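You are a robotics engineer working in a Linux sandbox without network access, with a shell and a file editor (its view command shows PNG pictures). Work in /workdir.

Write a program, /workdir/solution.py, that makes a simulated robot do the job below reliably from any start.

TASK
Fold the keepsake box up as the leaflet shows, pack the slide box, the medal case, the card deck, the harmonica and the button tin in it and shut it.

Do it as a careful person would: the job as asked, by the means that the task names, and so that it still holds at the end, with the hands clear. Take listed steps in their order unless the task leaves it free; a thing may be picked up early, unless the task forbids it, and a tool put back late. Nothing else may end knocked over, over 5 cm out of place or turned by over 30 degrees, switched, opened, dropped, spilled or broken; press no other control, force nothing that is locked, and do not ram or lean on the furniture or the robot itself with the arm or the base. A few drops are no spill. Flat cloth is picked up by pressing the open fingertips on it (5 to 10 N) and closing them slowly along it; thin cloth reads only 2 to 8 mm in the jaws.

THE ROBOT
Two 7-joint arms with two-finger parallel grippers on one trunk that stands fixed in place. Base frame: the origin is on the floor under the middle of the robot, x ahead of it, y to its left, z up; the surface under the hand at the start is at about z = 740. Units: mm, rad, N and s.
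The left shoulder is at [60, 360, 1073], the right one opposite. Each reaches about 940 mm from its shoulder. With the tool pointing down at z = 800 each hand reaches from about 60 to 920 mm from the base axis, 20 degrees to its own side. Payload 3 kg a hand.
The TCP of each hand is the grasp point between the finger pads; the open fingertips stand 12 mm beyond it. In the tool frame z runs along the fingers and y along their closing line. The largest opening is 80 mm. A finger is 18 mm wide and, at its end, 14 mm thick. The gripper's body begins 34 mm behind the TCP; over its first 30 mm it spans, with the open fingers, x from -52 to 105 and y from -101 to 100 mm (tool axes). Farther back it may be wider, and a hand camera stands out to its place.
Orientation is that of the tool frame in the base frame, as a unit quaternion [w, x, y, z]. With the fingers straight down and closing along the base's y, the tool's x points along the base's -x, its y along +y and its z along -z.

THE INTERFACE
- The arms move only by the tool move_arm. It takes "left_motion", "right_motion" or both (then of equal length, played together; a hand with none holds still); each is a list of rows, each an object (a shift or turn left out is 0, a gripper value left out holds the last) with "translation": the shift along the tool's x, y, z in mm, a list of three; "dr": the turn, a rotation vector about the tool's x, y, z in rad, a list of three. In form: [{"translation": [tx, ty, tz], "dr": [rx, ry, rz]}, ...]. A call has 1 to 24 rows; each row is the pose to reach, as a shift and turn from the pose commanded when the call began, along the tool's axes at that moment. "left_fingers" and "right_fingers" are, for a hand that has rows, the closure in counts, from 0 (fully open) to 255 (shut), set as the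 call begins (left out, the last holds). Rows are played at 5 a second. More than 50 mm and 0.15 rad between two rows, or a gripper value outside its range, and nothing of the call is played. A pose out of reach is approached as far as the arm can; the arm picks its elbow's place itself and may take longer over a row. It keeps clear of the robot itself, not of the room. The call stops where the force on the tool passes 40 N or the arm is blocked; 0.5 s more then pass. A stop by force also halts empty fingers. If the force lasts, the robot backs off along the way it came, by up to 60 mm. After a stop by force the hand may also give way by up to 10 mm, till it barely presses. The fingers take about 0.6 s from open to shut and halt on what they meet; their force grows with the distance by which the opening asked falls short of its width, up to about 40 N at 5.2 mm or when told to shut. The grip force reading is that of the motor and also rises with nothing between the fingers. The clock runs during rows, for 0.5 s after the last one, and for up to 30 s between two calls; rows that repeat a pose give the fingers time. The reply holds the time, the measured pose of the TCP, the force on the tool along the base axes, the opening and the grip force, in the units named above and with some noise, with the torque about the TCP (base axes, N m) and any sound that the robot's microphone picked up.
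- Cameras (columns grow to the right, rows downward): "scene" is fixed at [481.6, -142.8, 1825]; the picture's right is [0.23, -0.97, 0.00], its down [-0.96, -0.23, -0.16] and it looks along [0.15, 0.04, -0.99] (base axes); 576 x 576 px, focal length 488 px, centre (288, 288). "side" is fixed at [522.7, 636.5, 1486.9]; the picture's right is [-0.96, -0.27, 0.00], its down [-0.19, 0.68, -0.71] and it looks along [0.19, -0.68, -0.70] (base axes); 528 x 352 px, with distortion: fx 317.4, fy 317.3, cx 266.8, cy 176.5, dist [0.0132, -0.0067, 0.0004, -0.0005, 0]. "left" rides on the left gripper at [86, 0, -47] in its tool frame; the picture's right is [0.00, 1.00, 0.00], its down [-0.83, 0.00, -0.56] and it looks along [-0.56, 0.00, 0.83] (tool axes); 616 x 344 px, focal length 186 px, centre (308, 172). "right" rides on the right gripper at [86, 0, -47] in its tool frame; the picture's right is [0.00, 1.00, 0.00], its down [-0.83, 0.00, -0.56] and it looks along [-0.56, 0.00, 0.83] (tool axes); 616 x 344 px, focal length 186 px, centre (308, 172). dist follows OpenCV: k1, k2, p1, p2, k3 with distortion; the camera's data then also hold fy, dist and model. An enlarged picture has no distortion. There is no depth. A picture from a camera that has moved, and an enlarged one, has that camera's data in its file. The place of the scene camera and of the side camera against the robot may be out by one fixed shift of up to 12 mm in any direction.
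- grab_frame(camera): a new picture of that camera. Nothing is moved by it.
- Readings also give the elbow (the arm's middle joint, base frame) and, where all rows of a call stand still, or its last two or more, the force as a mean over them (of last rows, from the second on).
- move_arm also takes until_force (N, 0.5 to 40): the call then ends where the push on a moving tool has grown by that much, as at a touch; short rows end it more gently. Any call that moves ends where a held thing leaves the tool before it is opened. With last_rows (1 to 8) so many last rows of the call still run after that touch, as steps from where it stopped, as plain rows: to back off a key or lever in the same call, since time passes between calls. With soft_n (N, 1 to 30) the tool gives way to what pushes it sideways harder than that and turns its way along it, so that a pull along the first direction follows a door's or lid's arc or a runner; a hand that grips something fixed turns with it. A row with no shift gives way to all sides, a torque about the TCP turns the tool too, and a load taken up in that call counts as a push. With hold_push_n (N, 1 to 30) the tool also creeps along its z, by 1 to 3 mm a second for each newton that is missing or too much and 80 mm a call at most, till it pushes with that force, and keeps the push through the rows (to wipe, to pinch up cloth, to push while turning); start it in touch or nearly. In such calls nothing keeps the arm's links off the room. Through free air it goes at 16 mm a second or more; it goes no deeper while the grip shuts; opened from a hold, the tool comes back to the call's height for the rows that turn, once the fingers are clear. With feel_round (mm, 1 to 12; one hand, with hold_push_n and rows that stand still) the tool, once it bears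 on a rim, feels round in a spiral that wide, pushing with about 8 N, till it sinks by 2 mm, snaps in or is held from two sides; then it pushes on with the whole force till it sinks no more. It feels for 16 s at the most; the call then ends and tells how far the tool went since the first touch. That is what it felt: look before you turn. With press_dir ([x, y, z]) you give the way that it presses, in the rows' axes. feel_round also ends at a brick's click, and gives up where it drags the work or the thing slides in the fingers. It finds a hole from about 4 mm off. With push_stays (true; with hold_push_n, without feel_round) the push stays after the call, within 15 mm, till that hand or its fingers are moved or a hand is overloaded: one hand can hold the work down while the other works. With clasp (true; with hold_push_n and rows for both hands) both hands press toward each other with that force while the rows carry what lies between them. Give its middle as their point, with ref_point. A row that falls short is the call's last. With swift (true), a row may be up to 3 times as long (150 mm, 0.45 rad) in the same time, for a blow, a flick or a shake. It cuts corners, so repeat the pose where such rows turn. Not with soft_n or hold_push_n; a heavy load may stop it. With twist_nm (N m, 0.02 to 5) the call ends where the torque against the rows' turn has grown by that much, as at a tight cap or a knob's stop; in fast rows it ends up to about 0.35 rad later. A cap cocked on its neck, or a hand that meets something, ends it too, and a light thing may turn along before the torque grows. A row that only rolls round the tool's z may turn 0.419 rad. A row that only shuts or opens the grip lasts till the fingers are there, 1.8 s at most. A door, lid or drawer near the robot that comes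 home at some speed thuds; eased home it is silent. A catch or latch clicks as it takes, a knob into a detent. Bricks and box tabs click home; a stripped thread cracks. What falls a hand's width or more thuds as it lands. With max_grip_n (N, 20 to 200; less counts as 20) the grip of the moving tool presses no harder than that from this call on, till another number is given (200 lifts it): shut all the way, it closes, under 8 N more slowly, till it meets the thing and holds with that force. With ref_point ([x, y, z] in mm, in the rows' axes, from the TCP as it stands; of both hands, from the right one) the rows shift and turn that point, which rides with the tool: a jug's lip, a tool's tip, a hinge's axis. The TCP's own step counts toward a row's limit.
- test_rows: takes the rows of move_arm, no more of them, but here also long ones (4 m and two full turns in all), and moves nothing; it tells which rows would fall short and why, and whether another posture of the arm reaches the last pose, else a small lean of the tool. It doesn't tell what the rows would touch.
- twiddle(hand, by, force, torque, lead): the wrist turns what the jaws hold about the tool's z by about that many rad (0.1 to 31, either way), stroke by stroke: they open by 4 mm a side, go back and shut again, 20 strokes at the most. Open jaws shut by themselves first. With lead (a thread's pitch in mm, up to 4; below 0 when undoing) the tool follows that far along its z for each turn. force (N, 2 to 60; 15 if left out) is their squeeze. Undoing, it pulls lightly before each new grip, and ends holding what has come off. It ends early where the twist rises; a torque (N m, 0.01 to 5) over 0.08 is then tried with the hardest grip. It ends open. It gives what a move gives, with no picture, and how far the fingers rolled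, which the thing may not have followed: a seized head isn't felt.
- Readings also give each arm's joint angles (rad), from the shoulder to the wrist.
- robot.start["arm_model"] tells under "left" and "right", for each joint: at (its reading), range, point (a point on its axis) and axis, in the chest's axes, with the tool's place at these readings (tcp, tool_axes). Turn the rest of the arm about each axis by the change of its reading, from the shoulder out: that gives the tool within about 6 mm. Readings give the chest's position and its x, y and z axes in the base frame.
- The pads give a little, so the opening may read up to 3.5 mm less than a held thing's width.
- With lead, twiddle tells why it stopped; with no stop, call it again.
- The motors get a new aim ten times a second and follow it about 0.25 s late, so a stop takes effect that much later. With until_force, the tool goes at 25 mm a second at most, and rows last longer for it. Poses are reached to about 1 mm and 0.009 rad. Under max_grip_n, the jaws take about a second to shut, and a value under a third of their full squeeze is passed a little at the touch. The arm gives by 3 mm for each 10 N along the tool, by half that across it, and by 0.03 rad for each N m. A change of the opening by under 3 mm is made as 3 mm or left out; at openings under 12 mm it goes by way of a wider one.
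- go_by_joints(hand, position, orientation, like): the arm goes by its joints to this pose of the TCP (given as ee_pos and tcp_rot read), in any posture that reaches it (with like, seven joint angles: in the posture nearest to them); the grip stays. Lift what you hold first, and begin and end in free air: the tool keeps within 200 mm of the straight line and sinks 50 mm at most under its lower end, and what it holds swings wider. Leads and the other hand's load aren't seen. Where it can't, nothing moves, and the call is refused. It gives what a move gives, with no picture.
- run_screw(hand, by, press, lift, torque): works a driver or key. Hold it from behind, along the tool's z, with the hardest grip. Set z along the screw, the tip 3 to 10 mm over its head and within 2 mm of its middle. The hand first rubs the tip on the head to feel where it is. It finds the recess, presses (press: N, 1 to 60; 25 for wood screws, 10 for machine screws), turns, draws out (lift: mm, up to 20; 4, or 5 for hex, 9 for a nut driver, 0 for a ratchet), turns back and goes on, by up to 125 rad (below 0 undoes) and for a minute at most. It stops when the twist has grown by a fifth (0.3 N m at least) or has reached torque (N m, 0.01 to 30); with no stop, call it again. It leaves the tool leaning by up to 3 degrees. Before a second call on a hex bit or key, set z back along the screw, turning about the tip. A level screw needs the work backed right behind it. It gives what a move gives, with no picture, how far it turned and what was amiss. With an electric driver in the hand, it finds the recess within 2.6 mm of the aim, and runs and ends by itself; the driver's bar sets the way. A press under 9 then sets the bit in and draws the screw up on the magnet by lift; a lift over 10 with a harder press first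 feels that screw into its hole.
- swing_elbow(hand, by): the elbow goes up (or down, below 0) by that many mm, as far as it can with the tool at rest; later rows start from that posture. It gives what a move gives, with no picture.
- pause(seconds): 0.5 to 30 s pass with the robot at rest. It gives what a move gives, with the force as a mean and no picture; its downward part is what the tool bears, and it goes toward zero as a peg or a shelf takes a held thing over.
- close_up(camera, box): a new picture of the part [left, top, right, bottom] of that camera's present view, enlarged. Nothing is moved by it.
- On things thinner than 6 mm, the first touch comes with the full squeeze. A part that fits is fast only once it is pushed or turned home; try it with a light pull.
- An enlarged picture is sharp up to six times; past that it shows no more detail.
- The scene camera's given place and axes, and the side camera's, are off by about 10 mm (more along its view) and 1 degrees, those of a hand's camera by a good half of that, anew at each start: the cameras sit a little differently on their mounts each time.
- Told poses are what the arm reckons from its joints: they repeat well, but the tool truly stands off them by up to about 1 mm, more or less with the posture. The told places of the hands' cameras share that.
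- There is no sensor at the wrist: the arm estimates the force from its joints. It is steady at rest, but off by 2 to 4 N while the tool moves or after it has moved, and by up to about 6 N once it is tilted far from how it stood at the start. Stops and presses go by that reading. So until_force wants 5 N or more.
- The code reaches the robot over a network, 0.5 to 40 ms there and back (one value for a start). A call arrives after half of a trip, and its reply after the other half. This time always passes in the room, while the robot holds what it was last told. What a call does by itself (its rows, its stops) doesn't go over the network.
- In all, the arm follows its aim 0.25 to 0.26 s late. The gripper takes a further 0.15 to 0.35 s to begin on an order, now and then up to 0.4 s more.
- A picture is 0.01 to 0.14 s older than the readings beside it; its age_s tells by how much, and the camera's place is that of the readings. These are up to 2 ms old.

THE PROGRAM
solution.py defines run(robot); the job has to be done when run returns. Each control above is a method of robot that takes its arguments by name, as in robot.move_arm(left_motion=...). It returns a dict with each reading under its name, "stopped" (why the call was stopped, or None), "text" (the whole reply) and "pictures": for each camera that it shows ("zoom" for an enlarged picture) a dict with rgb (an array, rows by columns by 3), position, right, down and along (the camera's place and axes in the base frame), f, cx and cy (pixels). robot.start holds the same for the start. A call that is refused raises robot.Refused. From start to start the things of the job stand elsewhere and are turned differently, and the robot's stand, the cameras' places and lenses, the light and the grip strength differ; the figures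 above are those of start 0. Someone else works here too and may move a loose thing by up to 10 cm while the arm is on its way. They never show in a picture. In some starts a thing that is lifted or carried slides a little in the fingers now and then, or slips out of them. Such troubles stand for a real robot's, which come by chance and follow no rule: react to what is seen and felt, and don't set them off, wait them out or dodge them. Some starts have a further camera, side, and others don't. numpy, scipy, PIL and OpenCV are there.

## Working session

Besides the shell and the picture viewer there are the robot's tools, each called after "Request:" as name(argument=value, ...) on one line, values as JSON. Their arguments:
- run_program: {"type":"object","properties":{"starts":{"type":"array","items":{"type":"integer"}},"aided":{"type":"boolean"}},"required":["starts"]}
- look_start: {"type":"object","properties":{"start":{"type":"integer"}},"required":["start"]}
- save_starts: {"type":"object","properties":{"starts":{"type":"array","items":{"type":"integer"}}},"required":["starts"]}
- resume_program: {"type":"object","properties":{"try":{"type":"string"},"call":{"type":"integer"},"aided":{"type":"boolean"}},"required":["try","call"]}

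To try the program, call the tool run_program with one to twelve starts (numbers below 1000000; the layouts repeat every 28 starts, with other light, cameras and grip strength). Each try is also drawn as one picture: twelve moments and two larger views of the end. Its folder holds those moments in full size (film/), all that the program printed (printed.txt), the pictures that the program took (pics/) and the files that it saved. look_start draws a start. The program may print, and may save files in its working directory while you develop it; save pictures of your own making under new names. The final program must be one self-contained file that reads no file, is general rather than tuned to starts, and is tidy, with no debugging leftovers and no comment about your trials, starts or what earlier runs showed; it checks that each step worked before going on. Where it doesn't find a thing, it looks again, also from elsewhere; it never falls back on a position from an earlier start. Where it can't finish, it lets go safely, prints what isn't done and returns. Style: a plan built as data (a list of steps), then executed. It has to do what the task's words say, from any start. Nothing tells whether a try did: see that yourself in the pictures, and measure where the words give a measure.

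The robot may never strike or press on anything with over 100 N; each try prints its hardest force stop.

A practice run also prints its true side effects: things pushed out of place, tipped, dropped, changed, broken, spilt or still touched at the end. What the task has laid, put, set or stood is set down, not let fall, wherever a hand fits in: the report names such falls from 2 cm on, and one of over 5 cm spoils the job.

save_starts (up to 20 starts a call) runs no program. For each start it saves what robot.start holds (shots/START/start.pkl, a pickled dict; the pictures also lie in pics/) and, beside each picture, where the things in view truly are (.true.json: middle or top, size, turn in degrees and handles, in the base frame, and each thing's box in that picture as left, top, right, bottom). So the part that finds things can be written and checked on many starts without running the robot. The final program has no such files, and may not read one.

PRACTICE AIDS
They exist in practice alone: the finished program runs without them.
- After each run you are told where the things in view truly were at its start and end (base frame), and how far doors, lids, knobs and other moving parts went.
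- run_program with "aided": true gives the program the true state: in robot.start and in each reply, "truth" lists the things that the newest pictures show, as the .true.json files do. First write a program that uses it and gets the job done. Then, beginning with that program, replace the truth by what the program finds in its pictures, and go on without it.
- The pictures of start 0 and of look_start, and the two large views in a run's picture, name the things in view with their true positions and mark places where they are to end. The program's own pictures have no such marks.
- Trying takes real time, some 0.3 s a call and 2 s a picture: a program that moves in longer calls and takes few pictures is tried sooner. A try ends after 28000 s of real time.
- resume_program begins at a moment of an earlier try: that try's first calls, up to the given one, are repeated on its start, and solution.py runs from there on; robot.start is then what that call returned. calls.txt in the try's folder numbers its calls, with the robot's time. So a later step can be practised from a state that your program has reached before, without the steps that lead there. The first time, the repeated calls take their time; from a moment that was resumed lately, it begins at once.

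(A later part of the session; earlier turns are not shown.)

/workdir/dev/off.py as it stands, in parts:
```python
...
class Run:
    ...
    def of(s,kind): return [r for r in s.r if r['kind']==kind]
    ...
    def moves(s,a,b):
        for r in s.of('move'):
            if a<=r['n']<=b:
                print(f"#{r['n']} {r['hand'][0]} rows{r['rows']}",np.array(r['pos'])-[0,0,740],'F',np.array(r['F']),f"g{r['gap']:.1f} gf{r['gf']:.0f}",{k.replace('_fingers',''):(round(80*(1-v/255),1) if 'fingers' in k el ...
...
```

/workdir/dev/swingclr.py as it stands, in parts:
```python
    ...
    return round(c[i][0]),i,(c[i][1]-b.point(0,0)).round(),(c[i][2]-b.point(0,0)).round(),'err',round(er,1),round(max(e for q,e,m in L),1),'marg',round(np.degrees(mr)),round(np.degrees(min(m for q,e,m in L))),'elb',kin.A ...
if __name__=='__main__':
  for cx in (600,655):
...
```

```bash
cd /workdir; for s in 56 57 58 59 60 61 62 63 64 65 66 68; do echo "=== $s"; awk '/STEP 19/{p=1} /STEP 21/{p=0} /STEP 26/{p=1} p' runs/100_start$s/log.txt | grep -E "STEP (19|20|27|28|29)|measure|STOP|GAVE" | grep -v "held thing" | sed -E 's/ (FW|WT|IW|NS|FS|nfe|ffe|nbe|fbe)=[-0-9\/]+//g' | cut -c1-190; done | head -220
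```

```text
=== 56
#956 1291s STEP 19 crease the back wall (real 2275)
#961 1298s   measure ok [0.99, 0.75, 0.72] 0.2s at 648 -31 0.1 err 2.0 -1.0 0.1 |nannannan FL=56/60 NW=94/95nannan FWg=98/97
#965 1305s   measure ok [0.91] 0.1s at 646 -29 0.2 err -0.4 1.1 0.2 | FL=56/nan NW=94/nan FWg=98/nan
#976 1318s   measure ok [0.89] 0.0s at 648 -31 0.2 err 1.8 -1.4 0.2 | FL=58/nan NW=94/nan FWg=97/nan
#1008 1366s   measure ok [0.99, 0.68, 0.71] 0.2s at 644 -32 -0.1 err 1.4 0.4 -0.1 |nannannan BW=16/20 LID=3/-1 FL=57/54 NW=94/95nannan FWg=98/97
#1008 1366s STEP 20 fold the back wall up and open it again (real 2419)
#1011 1369s   measure ok [0.98, 0.72, 0.73] 0.3s at 645 -32 -0.0 err 1.7 0.2 -0.0 |nannannan BW=15/20 LID=4/-1 FL=57/54 NW=94/95nannan FWg=97/97
#1015 1374s   measure ok [0.89] 0.1s at 643 -30 0.1 err 0.4 1.6 0.1 | BW=15/nan LID=4/nan FL=57/nan NW=94/nan FWg=98/nan
#1025 1385s   measure ok [0.98] 0.0s at 645 -31 -0.1 err 1.8 -0.2 -0.1 | BW=15/nan LID=3/nan FL=55/54nan NW=94/95nan FWg=97/nan
#1057 1438s   measure ok [1.0, 0.7, 0.71] 0.2s at 644 -29 -0.4 err 1.3 1.1 -0.4 |nannannan BW=2/2 LID=-1/-2 FL=54/50 NW=94/95nannan FWg=99/97
#1203 1624s   measure ok [0.88] 0.0s at 641 -30 -0.2 err -1.5 0.2 -0.2 | BW=2/nan LID=-1/nan FL=54/nan NW=96/nan FWg=97/nan
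#1212 1638s   measure ok [0.92] 0.0s at 619 -205 -0.2 err -1.8 0.5 -0.2 | BW=2/nan LID=-1/nan FL=54/nan NW=96/nan FWg=97/nan
#1212 1638s STEP 27 raise the back wall and the lid (real 2864)
#1215 1642s   measure ok [0.98, 0.69] 0.2s at 619 -207 -0.0 err -1.7 -1.1 -0.0 | BW=3/2 LID=-3/nan FL=53/nan NW=96/95nannan FWg=97/nan
#1235 1680s   measure ok [0.93] 0.1s at 619 -206 0.5 err -1.6 -2.3 0.5 |nannannan BW=85/90 LID=9/6 FL=47/42nan NW=96/95nan FWg=98/97
#1235 1680s STEP 28 bring the lid down and tuck its flap in (real 2990)
#1255 1711s   measure ok [0.94, 0.79] 0.1s at 619 -209 0.1 err -1.5 -1.1 0.1 |nannannan BW=82/87 LID=90/85 FL=87/91nan NW=96/95nan FWg=97/97
#1255 1711s STEP 29 press the lid shut (real 3075)
#1265 1728s   measure ok [0.95, 0.83] 0.1s at 620 -209 0.1 err -1.1 -1.5 0.1 | BW=82/nan LID=98/93 FL=87/87nan NW=96/95nannan FWg=97/nan
=== 57
#1107 1447s STEP 19 crease the back wall (real 2504)
#1112 1453s   measure ok [1.0, 0.69] 0.2s at 657 -30 -0.2 err 0.0 -0.9 -0.2 |nannannan FL=52/54 NW=93/95nannan FWg=96/95
#1116 1460s   measure ok [0.96] 0.0s at 656 -28 -0.0 err -1.1 0.5 -0.0 | FL=52/nan NW=93/nan FWg=95/nan
#1127 1473s   measure ok [0.89] 0.0s at 658 -30 -0.0 err -0.3 -1.0 -0.0 | FL=52/nan NW=93/nan FWg=94/nan
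#1160 1522s   measure ok [0.96, 0.7] 0.2s at 655 -31 -0.7 err -0.1 -1.8 0.3 |nannannan BW=16/20 LID=3/-1 FL=51/54 NW=93/95nannan FWg=94/95
#1160 1522s STEP 20 fold the back wall up and open it again (real 2663)
#1163 1524s   measure ok [0.96, 0.71] 0.1s at 655 -31 -0.7 err 0.1 -2.2 0.3 |nannannan BW=16/20 LID=3/-1 FL=51/54 NW=93/95nannan FWg=94/95
#1167 1530s   measure ok [0.96] 0.0s at 654 -28 -0.4 err -0.8 0.6 0.6 | BW=16/nan LID=3/nan FL=51/nan NW=93/nan FWg=94/nan
#1177 1541s   measure ok [0.97] 0.0s at 655 -30 -0.6 err 0.9 -0.5 0.4 | BW=16/nan LID=3/nan FL=53/54nan NW=94/95nan FWg=94/nan
#1209 1593s   measure ok [0.99, 0.7] 0.2s at 654 -27 -1.0 err 0.1 0.6 -0.0 |nannannan BW=2/3 LID=-1/-2 FL=51/47 NW=94/95nannan FWg=95/95
#1354 1784s   measure ok [0.92] 0.0s at 670 -7 12.1 err -1.8 0.1 0.1 | BW=2/nan FL=51/nan NW=94/nan FWg=94/nan
#1363 1798s   measure ok [0.9] 0.0s at 656 -207 0.0 err -2.1 -1.7 0.0 | BW=2/nan FL=51/nan NW=94/nan FWg=95/nan
#1363 1798s STEP 27 raise the back wall and the lid (real 3106)
#1366 1802s   measure ok [0.99, 0.7] 0.2s at 658 -208 0.3 err -0.4 -2.6 0.3 | BW=5/3 LID=-3/nan FL=50/nan NW=94/95nannan FWg=95/nan
#1374 1817s   measure ok [0.99, 0.68] 0.2s at 657 -207 0.1 err -1.2 -2.2 0.1 | BW=5/3 LID=-4/nan FL=50/nan NW=94/95nannan FWg=96/nan
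#1382 1832s   measure ok [0.99, 0.71] 0.2s at 657 -207 0.1 err -1.1 -1.7 0.1 | BW=4/3 LID=-3/nan FL=49/nan NW=94/95nannan FWg=96/nan
#1388 1844s GAVE UP out of reach
=== 58
#958 1282s STEP 19 crease the back wall (real 2244)
#963 1288s   measure ok [1.0, 0.67, 0.7] 0.2s at 600 -34 -0.2 err 0.1 -3.2 -0.2 |nannannan BW=-2/-0 LID=2/0 FL=59/63 NW=96/95nannan FWg=100/98
#967 1292s   measure ok [0.92] 0.0s at 600 -32 -0.2 err -0.4 -0.8 -0.2 | BW=-2/nan LID=2/nan FL=59/nan NW=96/nan FWg=99/nan
#977 1304s   measure ok [0.88] 0.0s at 600 -33 -0.0 err 0.1 -1.4 -0.0 | BW=-2/nan LID=2/nan FL=60/nan NW=96/nan FWg=98/nan
#1009 1351s   measure ok [0.97, 0.68, 0.69] 0.2s at 597 -36 -0.4 err -0.7 -2.6 -0.4 |nannannan BW=15/20 LID=4/-1 FL=59/54 NW=96/95nannan FWg=98/98
#1009 1351s STEP 20 fold the back wall up and open it again (real 2377)
#1012 1353s   measure ok [0.97, 0.59] 0.2s at 598 -36 -0.2 err -0.1 -3.0 -0.2 |nannannan BW=15/20 LID=4/-1 FL=59/54 NW=96/95nannan FWg=98/98
#1016 1359s   measure ok [0.87, 0.85, 0.87] 0.2s at 598 -33 -0.3 err 0.2 -0.4 -0.3 | BW=15/nan LID=4/nan FL=59/nan NW=96/nan FWg=99/nan
#1026 1371s   measure ok [0.95] 0.0s at 598 -33 -0.5 err -0.5 -0.5 -0.5 | BW=15/nan LID=3/nan FL=56/54nan NW=96/95nan FWg=99/nan
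#1058 1425s   measure ok [1.0, 0.59] 0.2s at 597 -32 -0.6 err -0.8 -0.3 0.4 |nannannan BW=2/3 LID=-0/-2 FL=54/51 NW=96/95nannan FWg=99/98
#1196 1602s   measure ok [0.86, 0.89] 0.1s at 597 -33 -0.5 err -1.2 -1.1 0.5 | BW=2/nan FL=54/nan NW=95/nan FWg=100/nan
#1205 1616s   measure ok [0.9] 0.0s at 619 -207 -0.2 err -1.6 -2.4 -0.2 | BW=2/nan FL=54/nan NW=95/nan FWg=100/nan
#1205 1616s STEP 27 raise the back wall and the lid (real 2828)
#1208 1619s   measure ok [0.96, 0.68] 0.2s at 620 -209 -0.1 err -0.6 -4.3 -0.1 | BW=3/4 LID=-2/nan FL=54/nan NW=95/95nannan FWg=100/nan
#1228 1655s   measure ok [0.94] 0.1s at 622 -213 0.4 err -1.1 -4.4 0.4 |nannannan BW=86/89 LID=8/6 FL=47/42nan NW=95/95nan FWg=100/98
#1228 1655s STEP 28 bring the lid down and tuck its flap in (real 2935)
#1248 1687s   measure ok [0.91, 0.87, 0.78] 0.2s at 622 -219 -0.0 err -0.7 -4.0 -0.0 |nannannan BW=82/87 LID=90/86 FL=87/91nan NW=95/95nan FWg=100/98
#1248 1687s STEP 29 press the lid shut (real 3016)
#1258 1705s   measure ok [0.95, 0.87] 0.1s at 622 -220 -0.1 err -0.9 -4.6 -0.1 | BW=82/nan LID=98/93 FL=87/86nan NW=95/94nannan FWg=100/nan
=== 59
#1034 1425s STEP 19 crease the back wall (real 2450)
#1037 1428s   measure ok [0.99, 0.58, 0.61] 0.1s at 643 -29 1.4 err 0.6 -2.3 -0.6 |nannannan FL=59/62 NW=96/96nannan FWg=99/97
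#1041 1434s   measure ok [0.92] 0.0s at 642 -28 1.4 err 0.3 -1.1 -0.6 | FL=59/nan NW=96/nan FWg=98/nan
#1053 1449s   measure ok [0.88, 0.87, 0.87] 0.2s at 643 -29 1.6 err 0.8 -1.5 -0.4 | FL=60/nan NW=96/nan FWg=97/nan
#1085 1496s   measure ok [0.98, 0.51] 0.1s at 640 -31 1.7 err 0.1 -2.7 -0.3 |nannannan BW=16/20 LID=3/-1 FL=60/54 NW=96/96nannan FWg=97/97
#1085 1496s STEP 20 fold the back wall up and open it again (real 2615)
#1088 1499s   measure ok [0.98, 0.51] 0.2s at 640 -30 1.8 err -0.1 -2.2 -0.2 |nannannan BW=17/20 LID=2/-1 FL=60/54 NW=96/96nannan FWg=98/97
#1092 1505s   measure ok [0.89] 0.0s at 641 -29 1.7 err 0.8 -0.7 -0.3 | BW=17/nan LID=2/nan FL=60/nan NW=96/nan FWg=98/nan
#1101 1515s   measure ok [0.96] 0.0s at 639 -29 1.5 err 0.3 -0.8 -0.5 | BW=17/nan LID=1/nan FL=55/54nan NW=96/96nan FWg=98/nan
#1133 1569s   measure ok [1.0, 0.57, 0.53] 0.2s at 639 -27 1.5 err -0.3 -0.5 -0.5 |nannannan BW=3/3 LID=-3/-2 FL=55/51 NW=96/96nannan FWg=98/97
#1248 1718s   measure ok [0.95] 0.0s at 639 -29 1.5 err -0.1 -1.7 -0.5 | BW=2/nan LID=-2/nan FL=54/nan NW=96/nan FWg=98/nan
#1257 1731s   measure ok [0.95] 0.0s at 620 -207 0.0 err -0.4 -2.1 0.0 | BW=2/nan LID=-1/nan FL=54/nan NW=96/nan FWg=98/nan
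#1257 1731s STEP 27 raise the back wall and the lid (real 3010)
#1260 1734s   measure ok [0.97, 0.65, 0.65] 0.2s at 620 -209 0.2 err 0.4 -4.3 0.2 | BW=4/3 LID=-4/nan FL=54/nan NW=96/96nannan FWg=98/nan
#1280 1770s   measure ok [0.94] 0.1s at 621 -216 0.3 err 0.0 -5.0 0.3 |nannannan BW=86/88 LID=7/6 FL=47/44nan NW=96/96nan FWg=98/97
#1280 1770s STEP 28 bring the lid down and tuck its flap in (real 3125)
#1300 1801s   measure ok [0.96, 0.83] 0.1s at 622 -220 -0.2 err 0.9 -4.2 -0.2 |nannannan BW=81/87 LID=90/85 FL=87/91nan NW=96/96nan FWg=98/96
#1300 1801s STEP 29 press the lid shut (real 3207)
#1310 1818s   measure ok [0.96, 0.7] 0.1s at 622 -220 -0.3 err 0.7 -4.4 -0.3 | BW=81/nan LID=98/93 FL=87/87nan NW=96/95nannan FWg=98/nan
=== 60
#961 1223s STEP 19 crease the back wall (real 2130)
#964 1227s   measure ok [1.0] 0.1s at 599 -33 0.9 err -0.6 -3.4 -0.1 |nannannan BW=-1/-0 FL=54/57 NW=95/94nannan FWg=98/96
#968 1233s   measure ok [0.92] 0.0s at 599 -31 1.0 err -0.7 -1.4 0.0 | FL=54/nan NW=95/nan FWg=98/nan
#978 1245s   measure ok [0.9] 0.0s at 600 -32 1.1 err -0.4 -2.1 0.1 | FL=55/nan NW=95/nan FWg=97/nan
#1010 1293s   measure ok [1.0] 0.1s at 598 -34 0.7 err -0.5 -2.7 -0.3 |nannannan BW=16/20 LID=2/-1 FL=54/54 NW=96/94nannan FWg=97/96
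#1010 1293s STEP 20 fold the back wall up and open it again (real 2257)
#1013 1295s   measure ok [0.99, 0.6] 0.1s at 598 -34 0.7 err -0.2 -2.8 -0.3 |nannannan BW=16/20 LID=3/-1 FL=53/54 NW=96/94nannan FWg=97/96
#1017 1300s   measure ok [0.87, 0.99] 0.1s at 598 -32 0.8 err -0.2 -0.7 -0.2 | BW=16/nan LID=3/nan FL=53/nan NW=96/nan FWg=97/nan
#1027 1312s   measure ok [0.98] 0.1s at 597 -33 0.8 err 0.0 -1.6 -0.2 | BW=16/nan LID=2/nan FL=53/54nan NW=96/94nan FWg=97/nan
#1059 1368s   measure ok [1.0] 0.1s at 597 -32 0.5 err -0.3 -1.2 -0.5 |nannannan BW=2/3 LID=-1/-2 FL=51/48 NW=96/94nannan FWg=97/96
#1186 1532s   measure ok [0.87, 0.91] 0.1s at 597 -34 0.8 err -0.4 -2.6 -0.2 | BW=2/nan FL=51/nan NW=96/nan FWg=98/nan
#1195 1546s   measure ok [0.91] 0.0s at 619 -208 0.3 err -1.4 -3.6 0.3 | BW=2/nan FL=51/nan NW=96/nan FWg=98/nan
#1195 1546s STEP 27 raise the back wall and the lid (real 2691)
#1198 1550s   measure ok [0.96, 0.63] 0.2s at 619 -207 0.4 err -1.2 -3.0 0.4 | BW=3/3 LID=-2/nan FL=50/nan NW=96/94nannan FWg=98/nan
#1218 1585s   measure ok [0.87, 0.9] 0.1s at 620 -213 0.7 err -0.9 -3.8 -0.3 |nannannan BW=87/88 LID=7/6 FL=46/45nan NW=96/94nan FWg=98/96
#1218 1585s STEP 28 bring the lid down and tuck its flap in (real 2795)
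#1238 1616s   measure ok [0.85, 0.95, 0.94] 0.2s at 620 -220 -0.3 err -0.7 -3.1 -0.3 |nannannan BW=77/81 LID=102/59 FL=87/37nan NW=96/94nan FWg=98/96
#1238 1616s STEP 29 press the lid shut (real 2872)
#1239 1617s   STOP move_arm stopped in row 5 (right hand): the force on the tool passed its limit at 40 N (the readings are | T 727 -206 3 BW=83 LID=62 FL=37 NW=91
#1249 1638s   measure ok [0.24, 0.21, 0.74, 0.97] 0.3s at 728 -214 4.5 err 0.8 -2.7 0.5 | BW=48/nan LID=58/54 FL=87/37 NW=96/91nannannan FWg=98/nan
#1252 1640s   measure ok [0.92] 0.1s at 728 -215 4.5 err 0.6 -4.5 0.5 | BW=43/nan LID=63/54 FL=87/37nan NW=96/91nannan FWg=98/nan
#1252 1640s GAVE UP the back wall has not come up
=== 61
#991 1403s STEP 19 crease the back wall (real 2373)
#996 1408s   measure ok [0.99, 0.47] 0.2s at 600 -31 0.0 err 1.0 -2.4 0.0 |nannannan LID=1/-0 FL=62/64 NW=97/96nannan FWg=100/97
#1000 1414s   measure ok [0.94] 0.0s at 598 -31 -0.1 err -0.6 -1.7 -0.1 | LID=1/nan FL=62/nan NW=97/nan FWg=100/nan
#1012 1428s   measure ok [0.89] 0.0s at 600 -30 0.1 err 0.8 -1.1 0.1 | FL=62/nan NW=97/nan FWg=99/nan
#1044 1475s   measure ok [0.96, 0.54] 0.2s at 597 -33 -0.1 err 0.8 -2.6 -0.1 |nannannan BW=15/19 LID=4/-1 FL=62/54 NW=97/96nannan FWg=98/97
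#1044 1475s STEP 20 fold the back wall up and open it again (real 2522)
#1047 1478s   measure ok [0.97, 0.67] 0.2s at 596 -33 -0.2 err 0.3 -2.8 -0.2 |nannannan BW=15/19 LID=4/-1 FL=62/54 NW=97/96nannan FWg=98/97
#1051 1484s   measure ok [0.85, 0.88] 0.1s at 594 -32 -0.4 err -1.6 -2.3 -0.4 | BW=15/nan LID=5/nan FL=62/nan NW=97/nan FWg=98/nan
#1060 1496s   measure ok [0.93] 0.0s at 595 -30 -0.6 err 0.5 -0.1 -0.6 | BW=15/nan LID=3/nan FL=57/54nan NW=97/96nan FWg=97/nan
#1092 1549s   measure ok [1.0, 0.67] 0.1s at 595 -29 -0.6 err 0.4 -0.4 0.4 |nannannan BW=1/3 LID=-0/-2 FL=56/52 NW=97/96nannan FWg=98/97
#1218 1716s   measure ok [0.97] 0.0s at 595 -30 -0.6 err -0.4 -1.4 0.4 | BW=1/nan FL=56/nan NW=97/nan FWg=97/nan
#1227 1730s   measure ok [0.97] 0.1s at 620 -205 -0.1 err -0.5 -1.4 -0.1 | BW=1/nan FL=56/nan NW=97/nan FWg=98/nan
#1227 1730s STEP 27 raise the back wall and the lid (real 2934)
#1230 1733s   measure ok [0.97, 0.7] 0.1s at 619 -207 -0.1 err -0.5 -3.2 -0.1 | BW=3/3 LID=-2/nan FL=55/nan NW=97/96nannan FWg=97/nan
#1250 1768s   measure ok [0.95] 0.1s at 620 -214 -0.5 err -1.0 -2.0 -0.5 |nannan BW=85/87 LID=4/6 FL=47/44nan NW=97/96nannan FWg=97/97
#1250 1768s STEP 28 bring the lid down and tuck its flap in (real 3044)
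#1270 1799s   measure ok [0.99, 0.91, 0.8] 0.2s at 620 -216 -0.6 err -0.1 -0.5 0.4 |nannannan BW=87/87 LID=85/86 FL=87/91nan NW=97/95nan FWg=97/97
#1270 1799s STEP 29 press the lid shut (real 3129)
#1280 1817s   measure ok [0.99, 0.84] 0.1s at 620 -217 -0.8 err -0.0 -0.9 0.2 | BW=87/nan LID=101/93 FL=87/87nan NW=97/95nannan FWg=97/nan
=== 62
#961 1334s STEP 19 crease the back wall (real 2341)
#966 1340s   measure ok [0.99, 0.77] 0.1s at 602 -34 0.0 err 1.6 -3.0 0.0 |nannannan FL=53/57 NW=95/96nannan FWg=99/96
#970 1345s   measure ok [0.93] 0.0s at 601 -31 0.0 err 0.7 0.4 0.0 | FL=53/nan NW=95/nan FWg=99/nan
#981 1357s   measure ok [0.86, 0.86, 0.86] 0.2s at 601 -32 0.1 err 1.2 -1.1 0.1 | FL=55/nan NW=95/nan FWg=98/nan
#1013 1403s   measure ok [0.99, 0.78] 0.1s at 598 -34 -0.3 err 0.4 -1.9 -0.3 |nannannan BW=16/18 LID=1/-2 FL=54/54 NW=96/96nannan FWg=98/96
#1013 1403s STEP 20 fold the back wall up and open it again (real 2482)
#1016 1405s   measure ok [0.99, 0.78] 0.2s at 598 -33 -0.4 err -0.1 -1.4 -0.4 |nannannan BW=16/18 LID=1/-2 FL=53/54 NW=96/96nannan FWg=98/96
#1020 1410s   measure ok [0.91] 0.0s at 597 -32 -0.4 err -0.7 0.3 -0.4 | BW=17/nan LID=1/nan FL=53/nan NW=96/nan FWg=97/nan
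#1029 1420s   measure ok [0.97] 0.1s at 598 -33 -0.3 err 0.2 -0.8 -0.3 | BW=17/nan FL=53/54nan NW=96/96nan FWg=97/nan
#1061 1472s   measure ok [0.99, 0.78] 0.2s at 599 -32 -0.6 err 0.9 -0.8 -0.6 |nannannan BW=1/3 LID=-0/-2 FL=52/49 NW=96/96nannan FWg=98/96
#1188 1634s   measure ok [0.98] 0.0s at 598 -31 -0.4 err 0.5 0.4 -0.4 | BW=2/nan LID=-1/nan FL=51/nan NW=96/nan FWg=97/nan
#1197 1647s   measure ok [1.0] 0.0s at 620 -206 -0.1 err 0.7 0.3 -0.1 | BW=2/nan LID=-1/nan FL=51/nan NW=96/nan FWg=97/nan
#1197 1647s STEP 27 raise the back wall and the lid (real 2897)
#1200 1650s   measure ok [0.97, 0.73] 0.2s at 621 -208 -0.0 err 2.3 -1.7 -0.0 | BW=3/3 LID=-2/nan FL=51/nan NW=96/96nannan FWg=97/nan
#1221 1686s   measure ok [0.92] 0.1s at 622 -210 -0.6 err 1.2 -0.7 -0.6 |nannan BW=85/89 LID=9/6 FL=47/43nan NW=96/96nannan FWg=98/96
#1221 1686s STEP 28 bring the lid down and tuck its flap in (real 3015)
#1241 1717s   measure ok [0.97] 0.1s at 622 -211 -0.9 err 1.1 1.0 0.1 |nannannan BW=86/87 LID=86/85 FL=87/91nan NW=96/95nan FWg=98/96
#1241 1717s STEP 29 press the lid shut (real 3093)
#1251 1734s   measure ok [0.98, 0.98, 0.85] 0.2s at 623 -211 -0.9 err 1.8 0.8 0.1 | BW=86/nan LID=93/93 FL=87/87nan NW=96/95nannan FWg=98/nan
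=== 63
#946 1281s STEP 19 crease the back wall (real 2187)
#951 1287s   measure ok [0.99, 0.66] 0.1s at 600 -31 -0.4 err -1.0 -1.9 -0.4 |nannannan BW=-2/-0 LID=2/0 FL=57/61 NW=94/94nannan FWg=98/97
#955 1292s   measure ok [0.95] 0.0s at 599 -29 -0.3 err -2.0 -0.2 -0.3 | BW=-1/nan LID=2/nan FL=57/nan NW=94/nan FWg=98/nan
#967 1305s   measure ok [0.9] 0.0s at 600 -31 -0.3 err -0.4 -1.5 -0.3 | BW=-1/nan LID=1/nan FL=58/nan NW=94/nan FWg=97/nan
#999 1351s   measure ok [0.98, 0.66] 0.2s at 597 -32 -0.6 err -0.5 -1.1 -0.6 |nannannan BW=15/20 LID=4/-1 FL=58/54 NW=94/94nannan FWg=98/97
#999 1351s STEP 20 fold the back wall up and open it again (real 2316)
#1002 1353s   measure ok [0.98, 0.57] 0.2s at 597 -33 -0.6 err 0.1 -1.6 -0.6 |nannannan BW=15/20 LID=4/-1 FL=57/54 NW=94/94nannan FWg=98/97
#1006 1358s   measure ok [0.71, 0.87, 0.88] 0.2s at 598 -31 -0.4 err 1.1 0.4 -0.4 | BW=15/nan LID=4/nan FL=57/nan NW=94/nan FWg=98/nan
#1014 1367s   measure ok [0.99] 0.0s at 597 -32 -0.6 err -0.3 -0.8 -0.6 | BW=15/nan LID=3/nan FL=54/54nan NW=94/94nan FWg=97/nan
#1046 1420s   measure ok [1.0, 0.66] 0.1s at 597 -31 -0.8 err -0.2 -0.8 0.2 |nannannan BW=1/3 LID=-1/-2 FL=53/50 NW=94/94nannan FWg=99/97
#1298 1722s   measure ok [0.93] 0.0s at 597 -31 -0.7 err -0.3 -0.7 0.3 | BW=2/nan LID=-1/nan FL=51/nan NW=94/nan FWg=99/nan
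#1307 1735s   measure ok [0.95] 0.0s at 619 -206 -0.2 err 0.2 -1.1 -0.2 | BW=2/nan FL=51/nan NW=94/nan FWg=99/nan
#1307 1735s STEP 27 raise the back wall and the lid (real 2899)
#1310 1739s   measure ok [0.99, 0.67] 0.2s at 620 -208 0.0 err 0.7 -2.9 0.0 | BW=3/3 LID=-3/nan FL=51/nan NW=94/94nannan FWg=99/nan
#1330 1775s   measure ok [0.94] 0.1s at 620 -213 -0.0 err -0.4 -3.7 -0.0 |nannannan BW=87/88 LID=1/6 FL=46/44nan NW=94/94nan FWg=98/97
#1330 1775s STEP 28 bring the lid down and tuck its flap in (real 3018)
#1350 1805s   measure ok [0.94] 0.1s at 619 -216 -0.1 err -0.8 -2.6 -0.1 |nannannan BW=82/87 LID=90/85 FL=87/91nan NW=94/94nan FWg=98/97
#1350 1805s STEP 29 press the lid shut (real 3102)
#1360 1822s   measure ok [0.96, 0.72] 0.1s at 619 -216 -0.5 err -0.9 -3.5 -0.5 | BW=82/nan LID=97/93 FL=87/87nan NW=94/94nannan FWg=98/nan
=== 64
#952 1330s STEP 19 crease the back wall (real 2285)
#957 1336s   measure ok [0.99, 0.6, 0.73] 0.2s at 651 -32 -0.1 err 0.6 -2.0 -0.1 |nannannan FL=60/62 NW=96/95nannan FWg=98/97
#961 1342s   measure ok [0.95] 0.0s at 650 -31 -0.0 err -0.1 -1.2 -0.0 | LID=1/nan FL=60/nan NW=96/nan FWg=98/nan
#972 1354s   measure ok [0.89] 0.0s at 651 -32 0.1 err 0.6 -1.8 0.1 | FL=60/nan NW=96/nan FWg=97/nan
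#1004 1398s   measure ok [0.98, 0.72] 0.2s at 648 -33 -0.5 err 1.2 -2.1 -0.5 |nannannan BW=16/19 LID=2/-1 FL=60/54 NW=96/95nannan FWg=96/97
#1004 1398s STEP 20 fold the back wall up and open it again (real 2418)
#1007 1400s   measure ok [0.98, 0.74] 0.2s at 648 -33 -0.5 err 1.3 -2.4 -0.5 |nannannan BW=15/19 LID=3/-1 FL=60/54 NW=96/95nannan FWg=96/97
#1011 1405s   measure ok [0.96] 0.0s at 648 -32 -0.3 err 0.8 -1.1 -0.3 | BW=16/nan LID=3/nan FL=60/nan NW=96/nan FWg=96/nan
#1021 1416s   measure ok [0.96] 0.1s at 647 -31 -0.7 err 0.0 -0.1 -0.7 | BW=16/nan LID=2/nan FL=57/54nan NW=96/95nan FWg=95/nan
#1053 1469s   measure ok [1.0, 0.6, 0.75] 0.2s at 647 -29 -0.7 err 1.1 0.1 -0.7 |nannannan BW=1/3 LID=-1/-2 FL=55/51 NW=96/95nannan FWg=97/97
#1199 1650s   measure ok [0.92] 0.0s at 648 -32 -0.4 err 1.7 -2.9 -0.4 | BW=1/nan FL=54/nan NW=96/nan FWg=97/nan
#1208 1663s   measure ok [0.9] 0.0s at 620 -207 -0.3 err 0.8 -2.5 -0.3 | BW=2/nan FL=54/nan NW=96/nan FWg=98/nan
#1208 1663s STEP 27 raise the back wall and the lid (real 2845)
#1211 1666s   measure ok [0.98, 0.7] 0.2s at 620 -207 -0.2 err 1.0 -2.4 -0.2 | BW=3/3 LID=-3/nan FL=54/nan NW=96/95nannan FWg=98/nan
#1231 1700s   measure ok [0.92] 0.1s at 619 -214 0.2 err 1.0 -5.2 0.2 |nannannan BW=85/88 LID=8/6 FL=47/45nan NW=96/95nan FWg=98/97
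#1231 1700s STEP 28 bring the lid down and tuck its flap in (real 2955)
#1251 1731s   measure ok [0.91, 0.86] 0.1s at 619 -220 -0.4 err 0.3 -4.3 -0.4 |nannannan BW=81/87 LID=91/85 FL=87/91nan NW=96/95nan FWg=98/97
#1251 1731s STEP 29 press the lid shut (real 3035)
#1261 1748s   measure ok [0.95, 0.95, 0.86] 0.2s at 620 -220 -0.3 err 0.6 -4.2 -0.3 | BW=81/nan LID=105/93 FL=87/87nan NW=96/94nannan FWg=98/nan
=== 65
#960 1266s STEP 19 crease the back wall (real 2165)
#963 1269s   measure ok [0.99, 0.62, 0.63] 0.2s at 638 -39 -0.7 err 1.3 -1.8 0.3 |nannannan FL=63/65 NW=93/94nannan FWg=98/95
#967 1275s   measure ok [0.95] 0.0s at 638 -38 -0.9 err 1.4 -0.9 0.1 | FL=63/nan NW=93/nan FWg=97/nan
#978 1288s   measure ok [0.9] 0.0s at 638 -38 -0.7 err 1.2 -0.5 0.3 | FL=64/nan NW=93/nan FWg=96/nan
#1010 1335s   measure ok [0.97, 0.66] 0.2s at 635 -39 -0.8 err 0.2 -0.9 0.2 |nannannan BW=17/19 LID=2/-1 FL=64/54 NW=93/94nannan FWg=95/95
#1010 1335s STEP 20 fold the back wall up and open it again (real 2288)
#1013 1338s   measure ok [0.98, 0.73] 0.2s at 635 -39 -0.8 err 0.4 -1.4 0.2 |nannannan BW=15/19 LID=3/-1 FL=64/54 NW=93/94nannan FWg=95/95
#1017 1344s   measure ok [0.96] 0.0s at 636 -39 -0.9 err 0.9 -0.7 0.1 | BW=16/nan LID=3/nan FL=64/nan NW=93/nan FWg=95/nan
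#1025 1354s   measure ok [0.93] 0.0s at 635 -36 -1.1 err 0.2 2.9 -0.1 | BW=16/nan LID=1/nan FL=58/54nan NW=93/94nan FWg=94/nan
#1057 1408s   measure ok [1.0, 0.62, 0.72] 0.2s at 636 -36 -1.4 err 0.9 1.0 -0.4 |nannannan BW=0/2 LID=-1/-2 FL=56/53 NW=93/94nannan FWg=95/95
#1227 1621s   measure ok [0.9] 0.0s at 634 -38 3.7 err 1.5 -2.0 -0.3 | BW=1/nan LID=-2/nan FL=56/nan NW=93/nan FWg=96/nan
#1236 1635s   measure ok [0.89] 0.1s at 619 -207 -0.3 err 1.3 -2.9 0.7 | BW=2/nan LID=-2/nan FL=56/nan NW=93/nan FWg=96/nan
#1236 1635s STEP 27 raise the back wall and the lid (real 2748)
#1239 1638s   measure ok [0.97, 0.66] 0.1s at 619 -207 -0.4 err 0.9 -3.0 0.6 | BW=4/2 LID=-4/nan FL=56/nan NW=93/94nannan FWg=96/nan
#1259 1673s   measure ok [0.86, 0.91] 0.1s at 621 -216 0.0 err 0.7 -4.7 0.0 |nannannan BW=86/86 LID=6/6 FL=47/45nan NW=93/94nan FWg=96/95
#1259 1673s STEP 28 bring the lid down and tuck its flap in (real 2847)
#1279 1704s   measure ok [0.92, 0.92] 0.1s at 621 -218 -0.2 err 1.2 -3.3 -0.2 |nannannan BW=80/87 LID=91/85 FL=87/91nan NW=93/94nan FWg=96/95
#1279 1704s STEP 29 press the lid shut (real 2919)
#1289 1722s   measure ok [0.94, 0.86] 0.1s at 622 -219 -0.3 err 1.7 -4.4 -0.3 | BW=80/nan LID=99/93 FL=87/86nan NW=93/93nannan FWg=96/nan
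=== 66
#1105 1532s STEP 19 crease the back wall (real 2599)
#1110 1538s   measure ok [0.98, 0.72] 0.1s at 602 -32 -0.3 err 0.1 -1.7 -0.3 |nannannan FL=56/59 NW=93/94nannan FWg=98/97
#1114 1545s   measure ok [0.94] 0.0s at 601 -30 -0.2 err -1.4 0.3 -0.2 | FL=56/nan NW=93/nan FWg=97/nan
#1124 1558s   measure ok [0.88] 0.0s at 602 -31 -0.1 err 0.0 -0.7 -0.1 | FL=57/nan NW=93/nan FWg=97/nan
#1156 1606s   measure ok [0.99, 0.71] 0.2s at 599 -32 -0.5 err -0.3 -2.4 -0.5 |nannannan BW=16/20 LID=2/-1 FL=57/54 NW=93/94nannan FWg=97/97
#1156 1606s STEP 20 fold the back wall up and open it again (real 2751)
#1159 1608s   measure ok [0.98, 0.73] 0.2s at 599 -34 -0.5 err -0.2 -3.6 -0.5 |nannannan BW=16/20 LID=3/-1 FL=57/54 NW=93/94nannan FWg=96/97
#1163 1613s   measure ok [0.92] 0.0s at 598 -31 -0.4 err -1.0 -0.7 -0.4 | BW=16/nan LID=4/nan FL=57/nan NW=93/nan FWg=96/nan
#1172 1623s   measure ok [0.98] 0.0s at 599 -31 -0.5 err 0.1 -0.2 -0.5 | BW=16/nan LID=2/nan FL=54/54nan NW=93/94nan FWg=96/nan
#1204 1676s   measure ok [1.0, 0.72] 0.2s at 599 -30 -0.9 err 0.2 0.5 0.1 |nannannan BW=2/3 LID=-2/-2 FL=52/49 NW=93/94nannan FWg=97/97
#1331 1834s   measure ok [0.93] 0.0s at 599 -30 -0.6 err -0.0 -0.2 0.4 | BW=3/nan LID=-1/nan FL=52/nan NW=93/nan FWg=98/nan
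#1340 1847s   measure ok [0.8, 0.8, 0.86] 0.2s at 618 -205 0.0 err -1.2 -0.4 0.0 | BW=3/nan LID=-1/nan FL=52/nan NW=93/nan FWg=98/nan
#1340 1847s STEP 27 raise the back wall and the lid (real 3139)
#1343 1851s   measure ok [0.99, 0.7] 0.1s at 620 -207 0.2 err 0.5 -1.9 0.2 | BW=3/3 LID=-2/nan FL=52/nan NW=93/94nannan FWg=98/nan
#1363 1885s   measure ok [0.86, 0.86, 0.84] 0.3s at 621 -213 0.8 err 0.2 -3.5 -0.2 |nannannan BW=85/87 LID=5/6 FL=47/44nan NW=93/94nan FWg=98/97
#1363 1885s STEP 28 bring the lid down and tuck its flap in (real 3250)
#1383 1917s   measure ok [0.81, 0.88, 0.8, 0.88, 0.8, 0.81, 0.88] 0.6s at 619 -221 -0.8 err -0.2 -2.8 0.2 |nannannan BW=75/79 LID=57/55 FL=87/50nan NW=93/93nan FWg=98/97
#1385 1922s   STOP move_arm stopped in row 18 (right hand): the force on the tool passed its limit at 42 N (the readings ar | T 708 -220 2 BW=65 LID=59 FL=124 NW=93 FWg=97
```

```bash
cd /workdir/dev; cat > sh.py <<'E'
import sys,re,io,contextlib
from off import *
def show(name,a,b):
    f=io.StringIO()
    with contextlib.redirect_stdout(f): Run(name).moves(a,b)
    print('==',name); print(re.sub(r' (FW|WT|IW|NS|FS|nfe|ffe|nbe|fbe|NW|FWg)=[-0-9]+','',f.getvalue()).replace("'right'",'r').replace("'left'",'l'))
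if __name__=='__main__':
    for i in range(1,len(sys.argv),3): show(sys.argv[i],int(sys.argv[i+1]),int(sys.argv[i+2]))
E
python3 sh.py 100_start60 1210 1237 100_start59 1281 1299 100_start66 1364 1382
```

```text
== 100_start60
#1210 r rows3 [ 587.8 -142.3  274.9] F [-2.2  2.2 -2. ] g2.9 gf19 {} T 620 -197 1 tilt1 BW=89 LID=9 FL=42 
#1211 l rows14 [551.3  26.1 129.1] F [ 0.9 -3.  -0.5] g0.0 gf29 {l: 0.0} T 620 -197 1 tilt1 BW=90 LID=8 FL=42 
#1212 l rows11 [552.  -89.8 111.1] F [ 1.5 -1.2 -1.6] g0.0 gf30 {} T 621 -208 1 BW=89 LID=6 FL=44 
#1214 r rows4 [ 588.8 -142.5  274.7] F [-0.8 -0.5 -1.2] g59.7 gf0 {'max_grip_n': 200, r: 59.9} T 621 -209 1 BW=88 LID=6 FL=45 
#1215 r rows2 [ 587.9 -184.9  310.3] F [-1.5  2.1 -1.1] g79.6 gf0 {r: 80.0} T 621 -209 1 BW=88 LID=6 FL=45 
#1216 r rows7 [ 579.2 -296.9  271.3] F [ 0.2  1.  -0.2] g79.6 gf0 {} T 621 -209 1 BW=88 LID=6 FL=45 
#1219 r rows2 [ 579.3 -296.9  325.5] F [ 1.3  1.6 -0.4] g79.6 gf0 {} T 621 -209 1 BW=88 LID=6 FL=45 
#1220 r rows6 [ 653.8 -122.2  314.1] F [-0.3  1.4  1.3] g79.6 gf0 {} T 621 -209 1 BW=88 LID=6 FL=45 
#1221 r rows12 [ 653.6 -122.6  254.2] F [1.7 1.9 0.8] g79.6 gf0 {'until_force': 9} T 621 -209 1 BW=88 LID=6 FL=45 
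#1222 r rows13 [ 654.9 -230.3  225.2] F [0.3 0.5 1.6] g79.8 gf0 {} T 621 -209 1 BW=90 LID=30 FL=45 
#1223 l rows13 [646.9 -89.6  44.1] F [ 0.9 -1.3 -0.2] g0.0 gf29 {} T 621 -211 0 BW=90 LID=29 FL=45 
#1224 r rows14 [ 656.  -309.2  130.8] F [-0.3  1.6  1. ] g79.6 gf0 {} T 621 -212 0 BW=90 LID=70 FL=45 
#1225 r rows4 [ 655.1 -282.6  125.2] F [1.3 0.3 2.8] g66.7 gf0 {r: 66.8} T 621 -212 0 BW=90 LID=70 FL=45 
#1226 r rows3 [ 655.4 -284.   121.3] F [1.  0.2 1.5] g66.7 gf0 {r: 65.3} T 621 -212 0 BW=90 LID=70 FL=45 
#1227 r rows3 [ 655.2 -283.7  118.3] F [-0.5  1.4  0.4] g61.8 gf0 {r: 61.8} T 621 -212 0 BW=90 LID=72 FL=48 
#1228 r rows3 [ 655.4 -282.8  115.2] F [-0.1 -1.1  1. ] g56.8 gf1 {r: 56.8} T 621 -212 0 BW=89 LID=76 FL=52 
#1229 r rows3 [ 655.5 -280.   113.8] F [ 0.2 -0.3  0.6] g50.9 gf0 {r: 51.5} T 621 -212 0 BW=90 LID=78 FL=49 
#1230 r rows3 [ 655.8 -281.2  110.8] F [-1.3 -4.9  0.9] g44.6 gf3 {r: 44.2} T 621 -212 0 BW=86 LID=82 FL=48 
#1231 r rows3 [ 655.9 -284.3   98.4] F [-1.4 -6.3  1.3] g44.8 gf2 {r: 44.9} T 621 -211 1 BW=87 LID=85 FL=48 
#1232 r rows2 [ 656.2 -285.9   88.7] F [ 0.2 -4.4  1. ] g48.1 gf2 {r: 46.4} T 621 -211 1 BW=88 LID=88 FL=47 
#1233 r rows2 [ 655.8 -287.9   83.4] F [ 0.  -2.1  1.9] g47.9 gf1 {r: 48.3} T 621 -211 1 BW=89 LID=88 FL=35 
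#1234 r rows3 [ 656.  -289.5   81.7] F [-0.4  2.5  2.3] g55.7 gf0 {r: 56.2} T 621 -212 1 BW=90 LID=87 FL=32 
#1235 r rows3 [ 655.4 -290.8  190.5] F [ 0.   1.9 -2. ] g55.9 gf0 {} T 621 -216 0 BW=84 LID=61 FL=37 
#1236 r rows4 [ 501.4 -308.9  181.4] F [-0.2  0.3  1.2] g79.8 gf0 {r: 80.0} T 621 -217 0 BW=82 LID=60 FL=37 

== 100_start59
#1281 r rows2 [ 579.6 -299.3  325.6] F [ 1.1 -1.1 -1.3] g79.6 gf0 {} T 621 -211 0 BW=87 LID=6 FL=44 
#1282 r rows6 [ 655.8 -124.4  313.8] F [ 0.6 -2.2  1.2] g79.6 gf0 {} T 621 -211 0 BW=87 LID=6 FL=44 
#1283 r rows12 [ 655.6 -124.2  253.8] F [-0.3 -0.7  0.9] g79.6 gf0 {'until_force': 9} T 621 -211 0 BW=87 LID=6 FL=44 
#1284 r rows13 [ 656.1 -233.   224.9] F [-0.3  1.2  1.8] g79.7 gf1 {} T 621 -211 0 BW=90 LID=30 FL=44 
#1285 l rows13 [649.6 -92.   43.6] F [ 0.8  2.7 -0.3] g0.0 gf17 {} T 621 -214 0 BW=90 LID=30 FL=44 
#1286 r rows14 [ 656.7 -312.3  130. ] F [ 0.6 -0.4  2.4] g79.6 gf1 {} T 621 -214 0 BW=90 LID=71 FL=44 
#1287 r rows4 [ 657.  -285.3  125.4] F [-0.4 -2.1  1. ] g66.8 gf0 {r: 66.8} T 621 -214 0 BW=90 LID=70 FL=44 
#1288 r rows3 [ 656.9 -286.8  121.4] F [-1.3 -0.8  1.2] g66.6 gf1 {r: 65.3} T 621 -214 0 BW=90 LID=70 FL=44 
#1289 r rows3 [ 656.9 -286.6  118.3] F [ 1.8 -2.   0.9] g62.1 gf0 {r: 61.8} T 621 -214 0 BW=90 LID=72 FL=51 
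#1290 r rows3 [ 656.8 -285.3  116.2] F [ 0.8 -3.   1.5] g57.5 gf1 {r: 56.8} T 621 -214 0 BW=89 LID=73 FL=68 
#1291 r rows3 [ 656.8 -284.   114.2] F [ 0.9 -4.6  2.7] g52.0 gf2 {r: 51.5} T 621 -214 0 BW=88 LID=74 FL=82 
#1292 r rows3 [ 657.4 -283.   110.6] F [-0.2 -5.1  2.9] g44.9 gf1 {r: 44.2} T 621 -214 0 BW=86 LID=76 FL=97 
#1293 r rows3 [ 657.2 -286.4   97.9] F [ 0.8 -5.6  1.9] g44.9 gf1 {r: 44.9} T 621 -214 0 BW=86 LID=80 FL=97 
#1294 r rows2 [ 657.3 -288.7   87.8] F [ 0.4 -5.2  1.5] g44.9 gf2 {r: 46.4} T 621 -214 0 BW=87 LID=83 FL=97 
#1295 r rows2 [ 657.1 -290.4   81.7] F [ 0.8 -4.9  1.1] g48.6 gf2 {r: 48.3} T 621 -214 0 BW=87 LID=84 FL=92 
#1296 r rows3 [ 657.1 -293.1   80.1] F [ 0.1 -0.4  0.8] g56.6 gf0 {r: 56.2} T 621 -216 0 BW=87 LID=85 FL=91 
#1297 r rows3 [ 656.8 -293.6  190.9] F [ 0.8 -1.7  0.1] g56.6 gf0 {} T 621 -216 0 BW=87 LID=85 FL=91 
#1298 r rows4 [ 501.1 -311.3  180.7] F [ 1.2 -0.4 -0.2] g79.6 gf0 {r: 80.0} T 621 -216 0 BW=87 LID=85 FL=91 

== 100_start66
#1364 r rows2 [ 580.1 -296.2  324.9] F [ 0.9 -0.3  1.1] g80.0 gf0 {} T 621 -209 1 BW=87 LID=6 FL=44 
#1365 r rows6 [ 654.6 -120.7  312.9] F [ 1.5 -0.2 -0.6] g80.0 gf0 {} T 621 -209 1 BW=87 LID=6 FL=44 
#1366 r rows12 [ 654.5 -120.8  253. ] F [-0.5  1.3  1. ] g80.0 gf0 {'until_force': 9} T 621 -209 1 BW=87 LID=6 FL=44 
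#1367 r rows13 [ 656.3 -229.3  224.8] F [-0.4 -0.1  1. ] g80.0 gf0 {} T 621 -209 1 BW=90 LID=30 FL=44 
#1368 l rows13 [649.4 -89.2  43.8] F [-1.6  2.2  1.2] g0.0 gf17 {} T 621 -211 1 BW=90 LID=30 FL=44 
#1369 r rows14 [ 657.3 -308.7  130.6] F [0.2 0.6 1.9] g80.0 gf0 {} T 621 -211 1 BW=90 LID=71 FL=44 
#1370 r rows4 [ 656.7 -282.8  125.4] F [ 1.6 -0.4  1.4] g67.0 gf0 {r: 66.8} T 621 -211 1 BW=90 LID=71 FL=44 
#1371 r rows3 [ 657.4 -282.9  121.3] F [-0.5 -0.2  1.4] g67.0 gf0 {r: 65.3} T 621 -211 1 BW=90 LID=71 FL=44 
#1372 r rows3 [ 657.7 -283.3  117.7] F [ 0.9 -0.6  1.1] g62.2 gf0 {r: 61.8} T 621 -211 1 BW=90 LID=72 FL=49 
#1373 r rows3 [ 657.  -282.4  114.9] F [ 0.1 -2.   1. ] g57.8 gf1 {r: 56.8} T 621 -211 1 BW=89 LID=75 FL=58 
#1374 r rows3 [ 657.1 -281.4  113.8] F [-0.9 -5.2  1.7] g52.5 gf2 {r: 51.5} T 621 -211 1 BW=87 LID=78 FL=65 
#1375 r rows3 [ 657.5 -281.1  110.6] F [ 0.6 -8.6  3. ] g46.0 gf3 {r: 44.2} T 622 -211 1 BW=86 LID=79 FL=86 
#1376 r rows3 [ 658.3 -284.7   99.6] F [-1.4 -7.1  7.1] g45.5 gf2 {r: 44.9} T 622 -211 1 BW=86 LID=81 FL=88 
#1377 r rows2 [ 658.6 -287.6   93.4] F [ 1.1 -7.2 11.3] g45.5 gf2 {r: 46.4} T 622 -211 1 BW=86 LID=81 FL=87 
#1378 r rows2 [ 659.1 -288.2   90.6] F [-2.6 -4.7 22.4] g49.2 gf2 {r: 48.3} T 622 -211 1 BW=86 LID=82 FL=87 
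#1379 r rows3 [ 659.1 -290.6   88.6] F [-0.2 -1.5 18.3] g57.5 gf2 {r: 56.2} T 622 -211 1 BW=86 LID=81 FL=87 
#1380 r rows3 [ 656.8 -289.1  190.1] F [ 1.1 -0.2  2. ] g56.2 gf0 {} T 621 -214 0 BW=86 LID=56 FL=50 
#1381 r rows4 [ 503.2 -310.3  182.1] F [0.6 0.2 0.9] g80.0 gf0 {r: 80.0} T 619 -218 -1 BW=79 LID=55 FL=50 
```

```bash
cd /workdir/dev; cat > tk.py <<'E'
import sys,re
from off import *
for name in sys.argv[1:]:
  for d in sorted(glob.glob(f'/workdir/runs/{name}')):
    R=Run(os.path.basename(d))
    st=[r for r in R.of('step') if r['title'].startswith('bring the lid')]
    if not st: continue
    n=st[0]['n']
    ms=[r for r in R.of('move') if r['n']>n and r['hand']==('left' if st[0]['arms']['flip'][1,1]<0 else 'right')]
    out=[]
    for r in ms[4:16]:
        g=lambda k:(re.search(k+r'=(-?\d+)',r['truth']) or [0,'?'])[1]
        out.append(f"{g('LID')}/{g('FL')}")
    m=[r for r in R.of('measure') if r['n']<=n]
    e=(m[-1]['state']-m[-1]['true'])[:2] if m else 0
    print(os.path.basename(d)[4:],e,' '.join(out))
E
python3 tk.py '097_start*' '100_start*'; diff <(sed -n '/def raise_lid/,/def lid_slope/p' ../src_097/g_fold.py) <(sed -n '/def raise_lid/,/def lid_slope/p' ../src/g_fold.py)
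```

```text
start0 [-0.5 -5.3] 71/48 71/48 71/48 71/58 73/72 74/87 76/101 80/102 83/101 84/96 85/91 85/91
start1 [-0.4 -1.7] 70/47 70/47 70/47 71/58 72/71 74/86 77/101 80/104 83/98 84/97 84/91 84/91
start10 [ 1.9 -1.8] 70/45 70/45 70/45 72/57 74/69 77/78 78/97 82/99 84/97 86/91 86/91 86/91
start11 [ 0.4 -3. ] 71/49 71/49 71/49 71/54 73/69 74/84 77/99 80/99 83/97 85/92 85/91 85/91
start13 [ 0.6 -0.6] 70/45 71/45 70/45 72/55 74/68 78/70 79/92 83/91 85/91 87/90 87/90 87/90
start3 [ 0.7 -5.3] 70/45 70/45 70/45 71/56 73/70 74/84 76/100 79/102 83/98 85/91 85/91 85/91
start32 [ 0.  -3.5] 70/45 70/45 70/45 71/52 72/69 73/86 76/100 80/100 82/95 84/92 85/91 85/91
start33 [ 1.8 -3.7] 72/45 72/45 72/45 72/49 74/60 75/75 78/91 81/90 84/91 85/91 86/91 86/91
start34 [-0.7 -3.6] 71/47 71/47 71/47 71/54 73/68 75/76 77/93 81/93 84/92 85/91 85/91 85/91
start36 [ 0.2 -3.4] 71/49 71/49 70/49 71/55 73/68 76/81 78/99 81/99 84/96 86/91 86/91 86/91
start40 [-0.2 -4.6] 70/50 70/50 70/50 71/57 72/71 73/86 76/102 80/103 83/101 84/95 85/91 85/91
start9 [ 0.8 -4. ] 70/45 70/45 70/45 71/55 73/69 75/85 77/101 81/104 83/98 85/96 85/91 86/91
start56 [-1.6 -2.3] 71/42 71/42 71/42 72/51 74/65 75/79 77/97 80/96 83/95 85/91 85/91 85/91
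start58 [-1.1 -4.4] 71/42 71/42 70/42 72/50 74/64 76/81 77/98 81/100 84/93 85/92 86/91 86/91
start59 [ 0. -5.] 71/44 70/44 70/44 72/51 73/68 74/82 76/97 80/97 83/97 84/92 85/91 85/91
start60 [-0.9 -3.8] 70/45 70/45 70/45 72/48 76/52 78/49 82/48 85/48 88/47 88/35 87/32 61/37
start61 [-1. -2.] 70/44 71/44 71/44 72/55 74/68 76/84 77/103 81/104 84/102 86/96 86/91 86/91
start62 [ 1.2 -0.7] 71/43 71/43 71/43 72/49 74/62 76/75 78/93 81/93 84/92 85/91 85/91 85/91
start63 [-0.4 -3.7] 71/44 71/44 71/44 72/50 74/65 76/79 77/97 81/96 83/92 85/91 85/91 85/91
start64 [ 1.  -5.2] 70/45 70/45 70/45 72/52 74/68 75/80 77/97 80/98 83/97 85/92 85/91 85/91
start65 [ 0.7 -4.7] 71/45 71/45 71/45 71/52 73/65 74/79 76/96 80/96 83/92 85/91 85/91 85/91
start66 [ 0.2 -3.5] 71/44 71/44 71/44 72/49 75/58 78/65 79/86 81/88 81/87 82/87 81/87 56/50
start68 [ 0.7 -4.1] 71/44 71/44 71/44 71/48 73/58 75/71 78/88 81/89 82/88 82/88 82/88 82/88
5c5,6
<         pose = self.swing_lid('right', (88, 8, 50))
---
>         upright = 88, 8, 50
>         self.swing_lid('right', self.take_flap('right'), upright)
12c13
<         arms.move('right', [pose(1, 55)], gap=80)
---
>         arms.move('right', [self.on_flap(*upright, out=55)], gap=80)
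```

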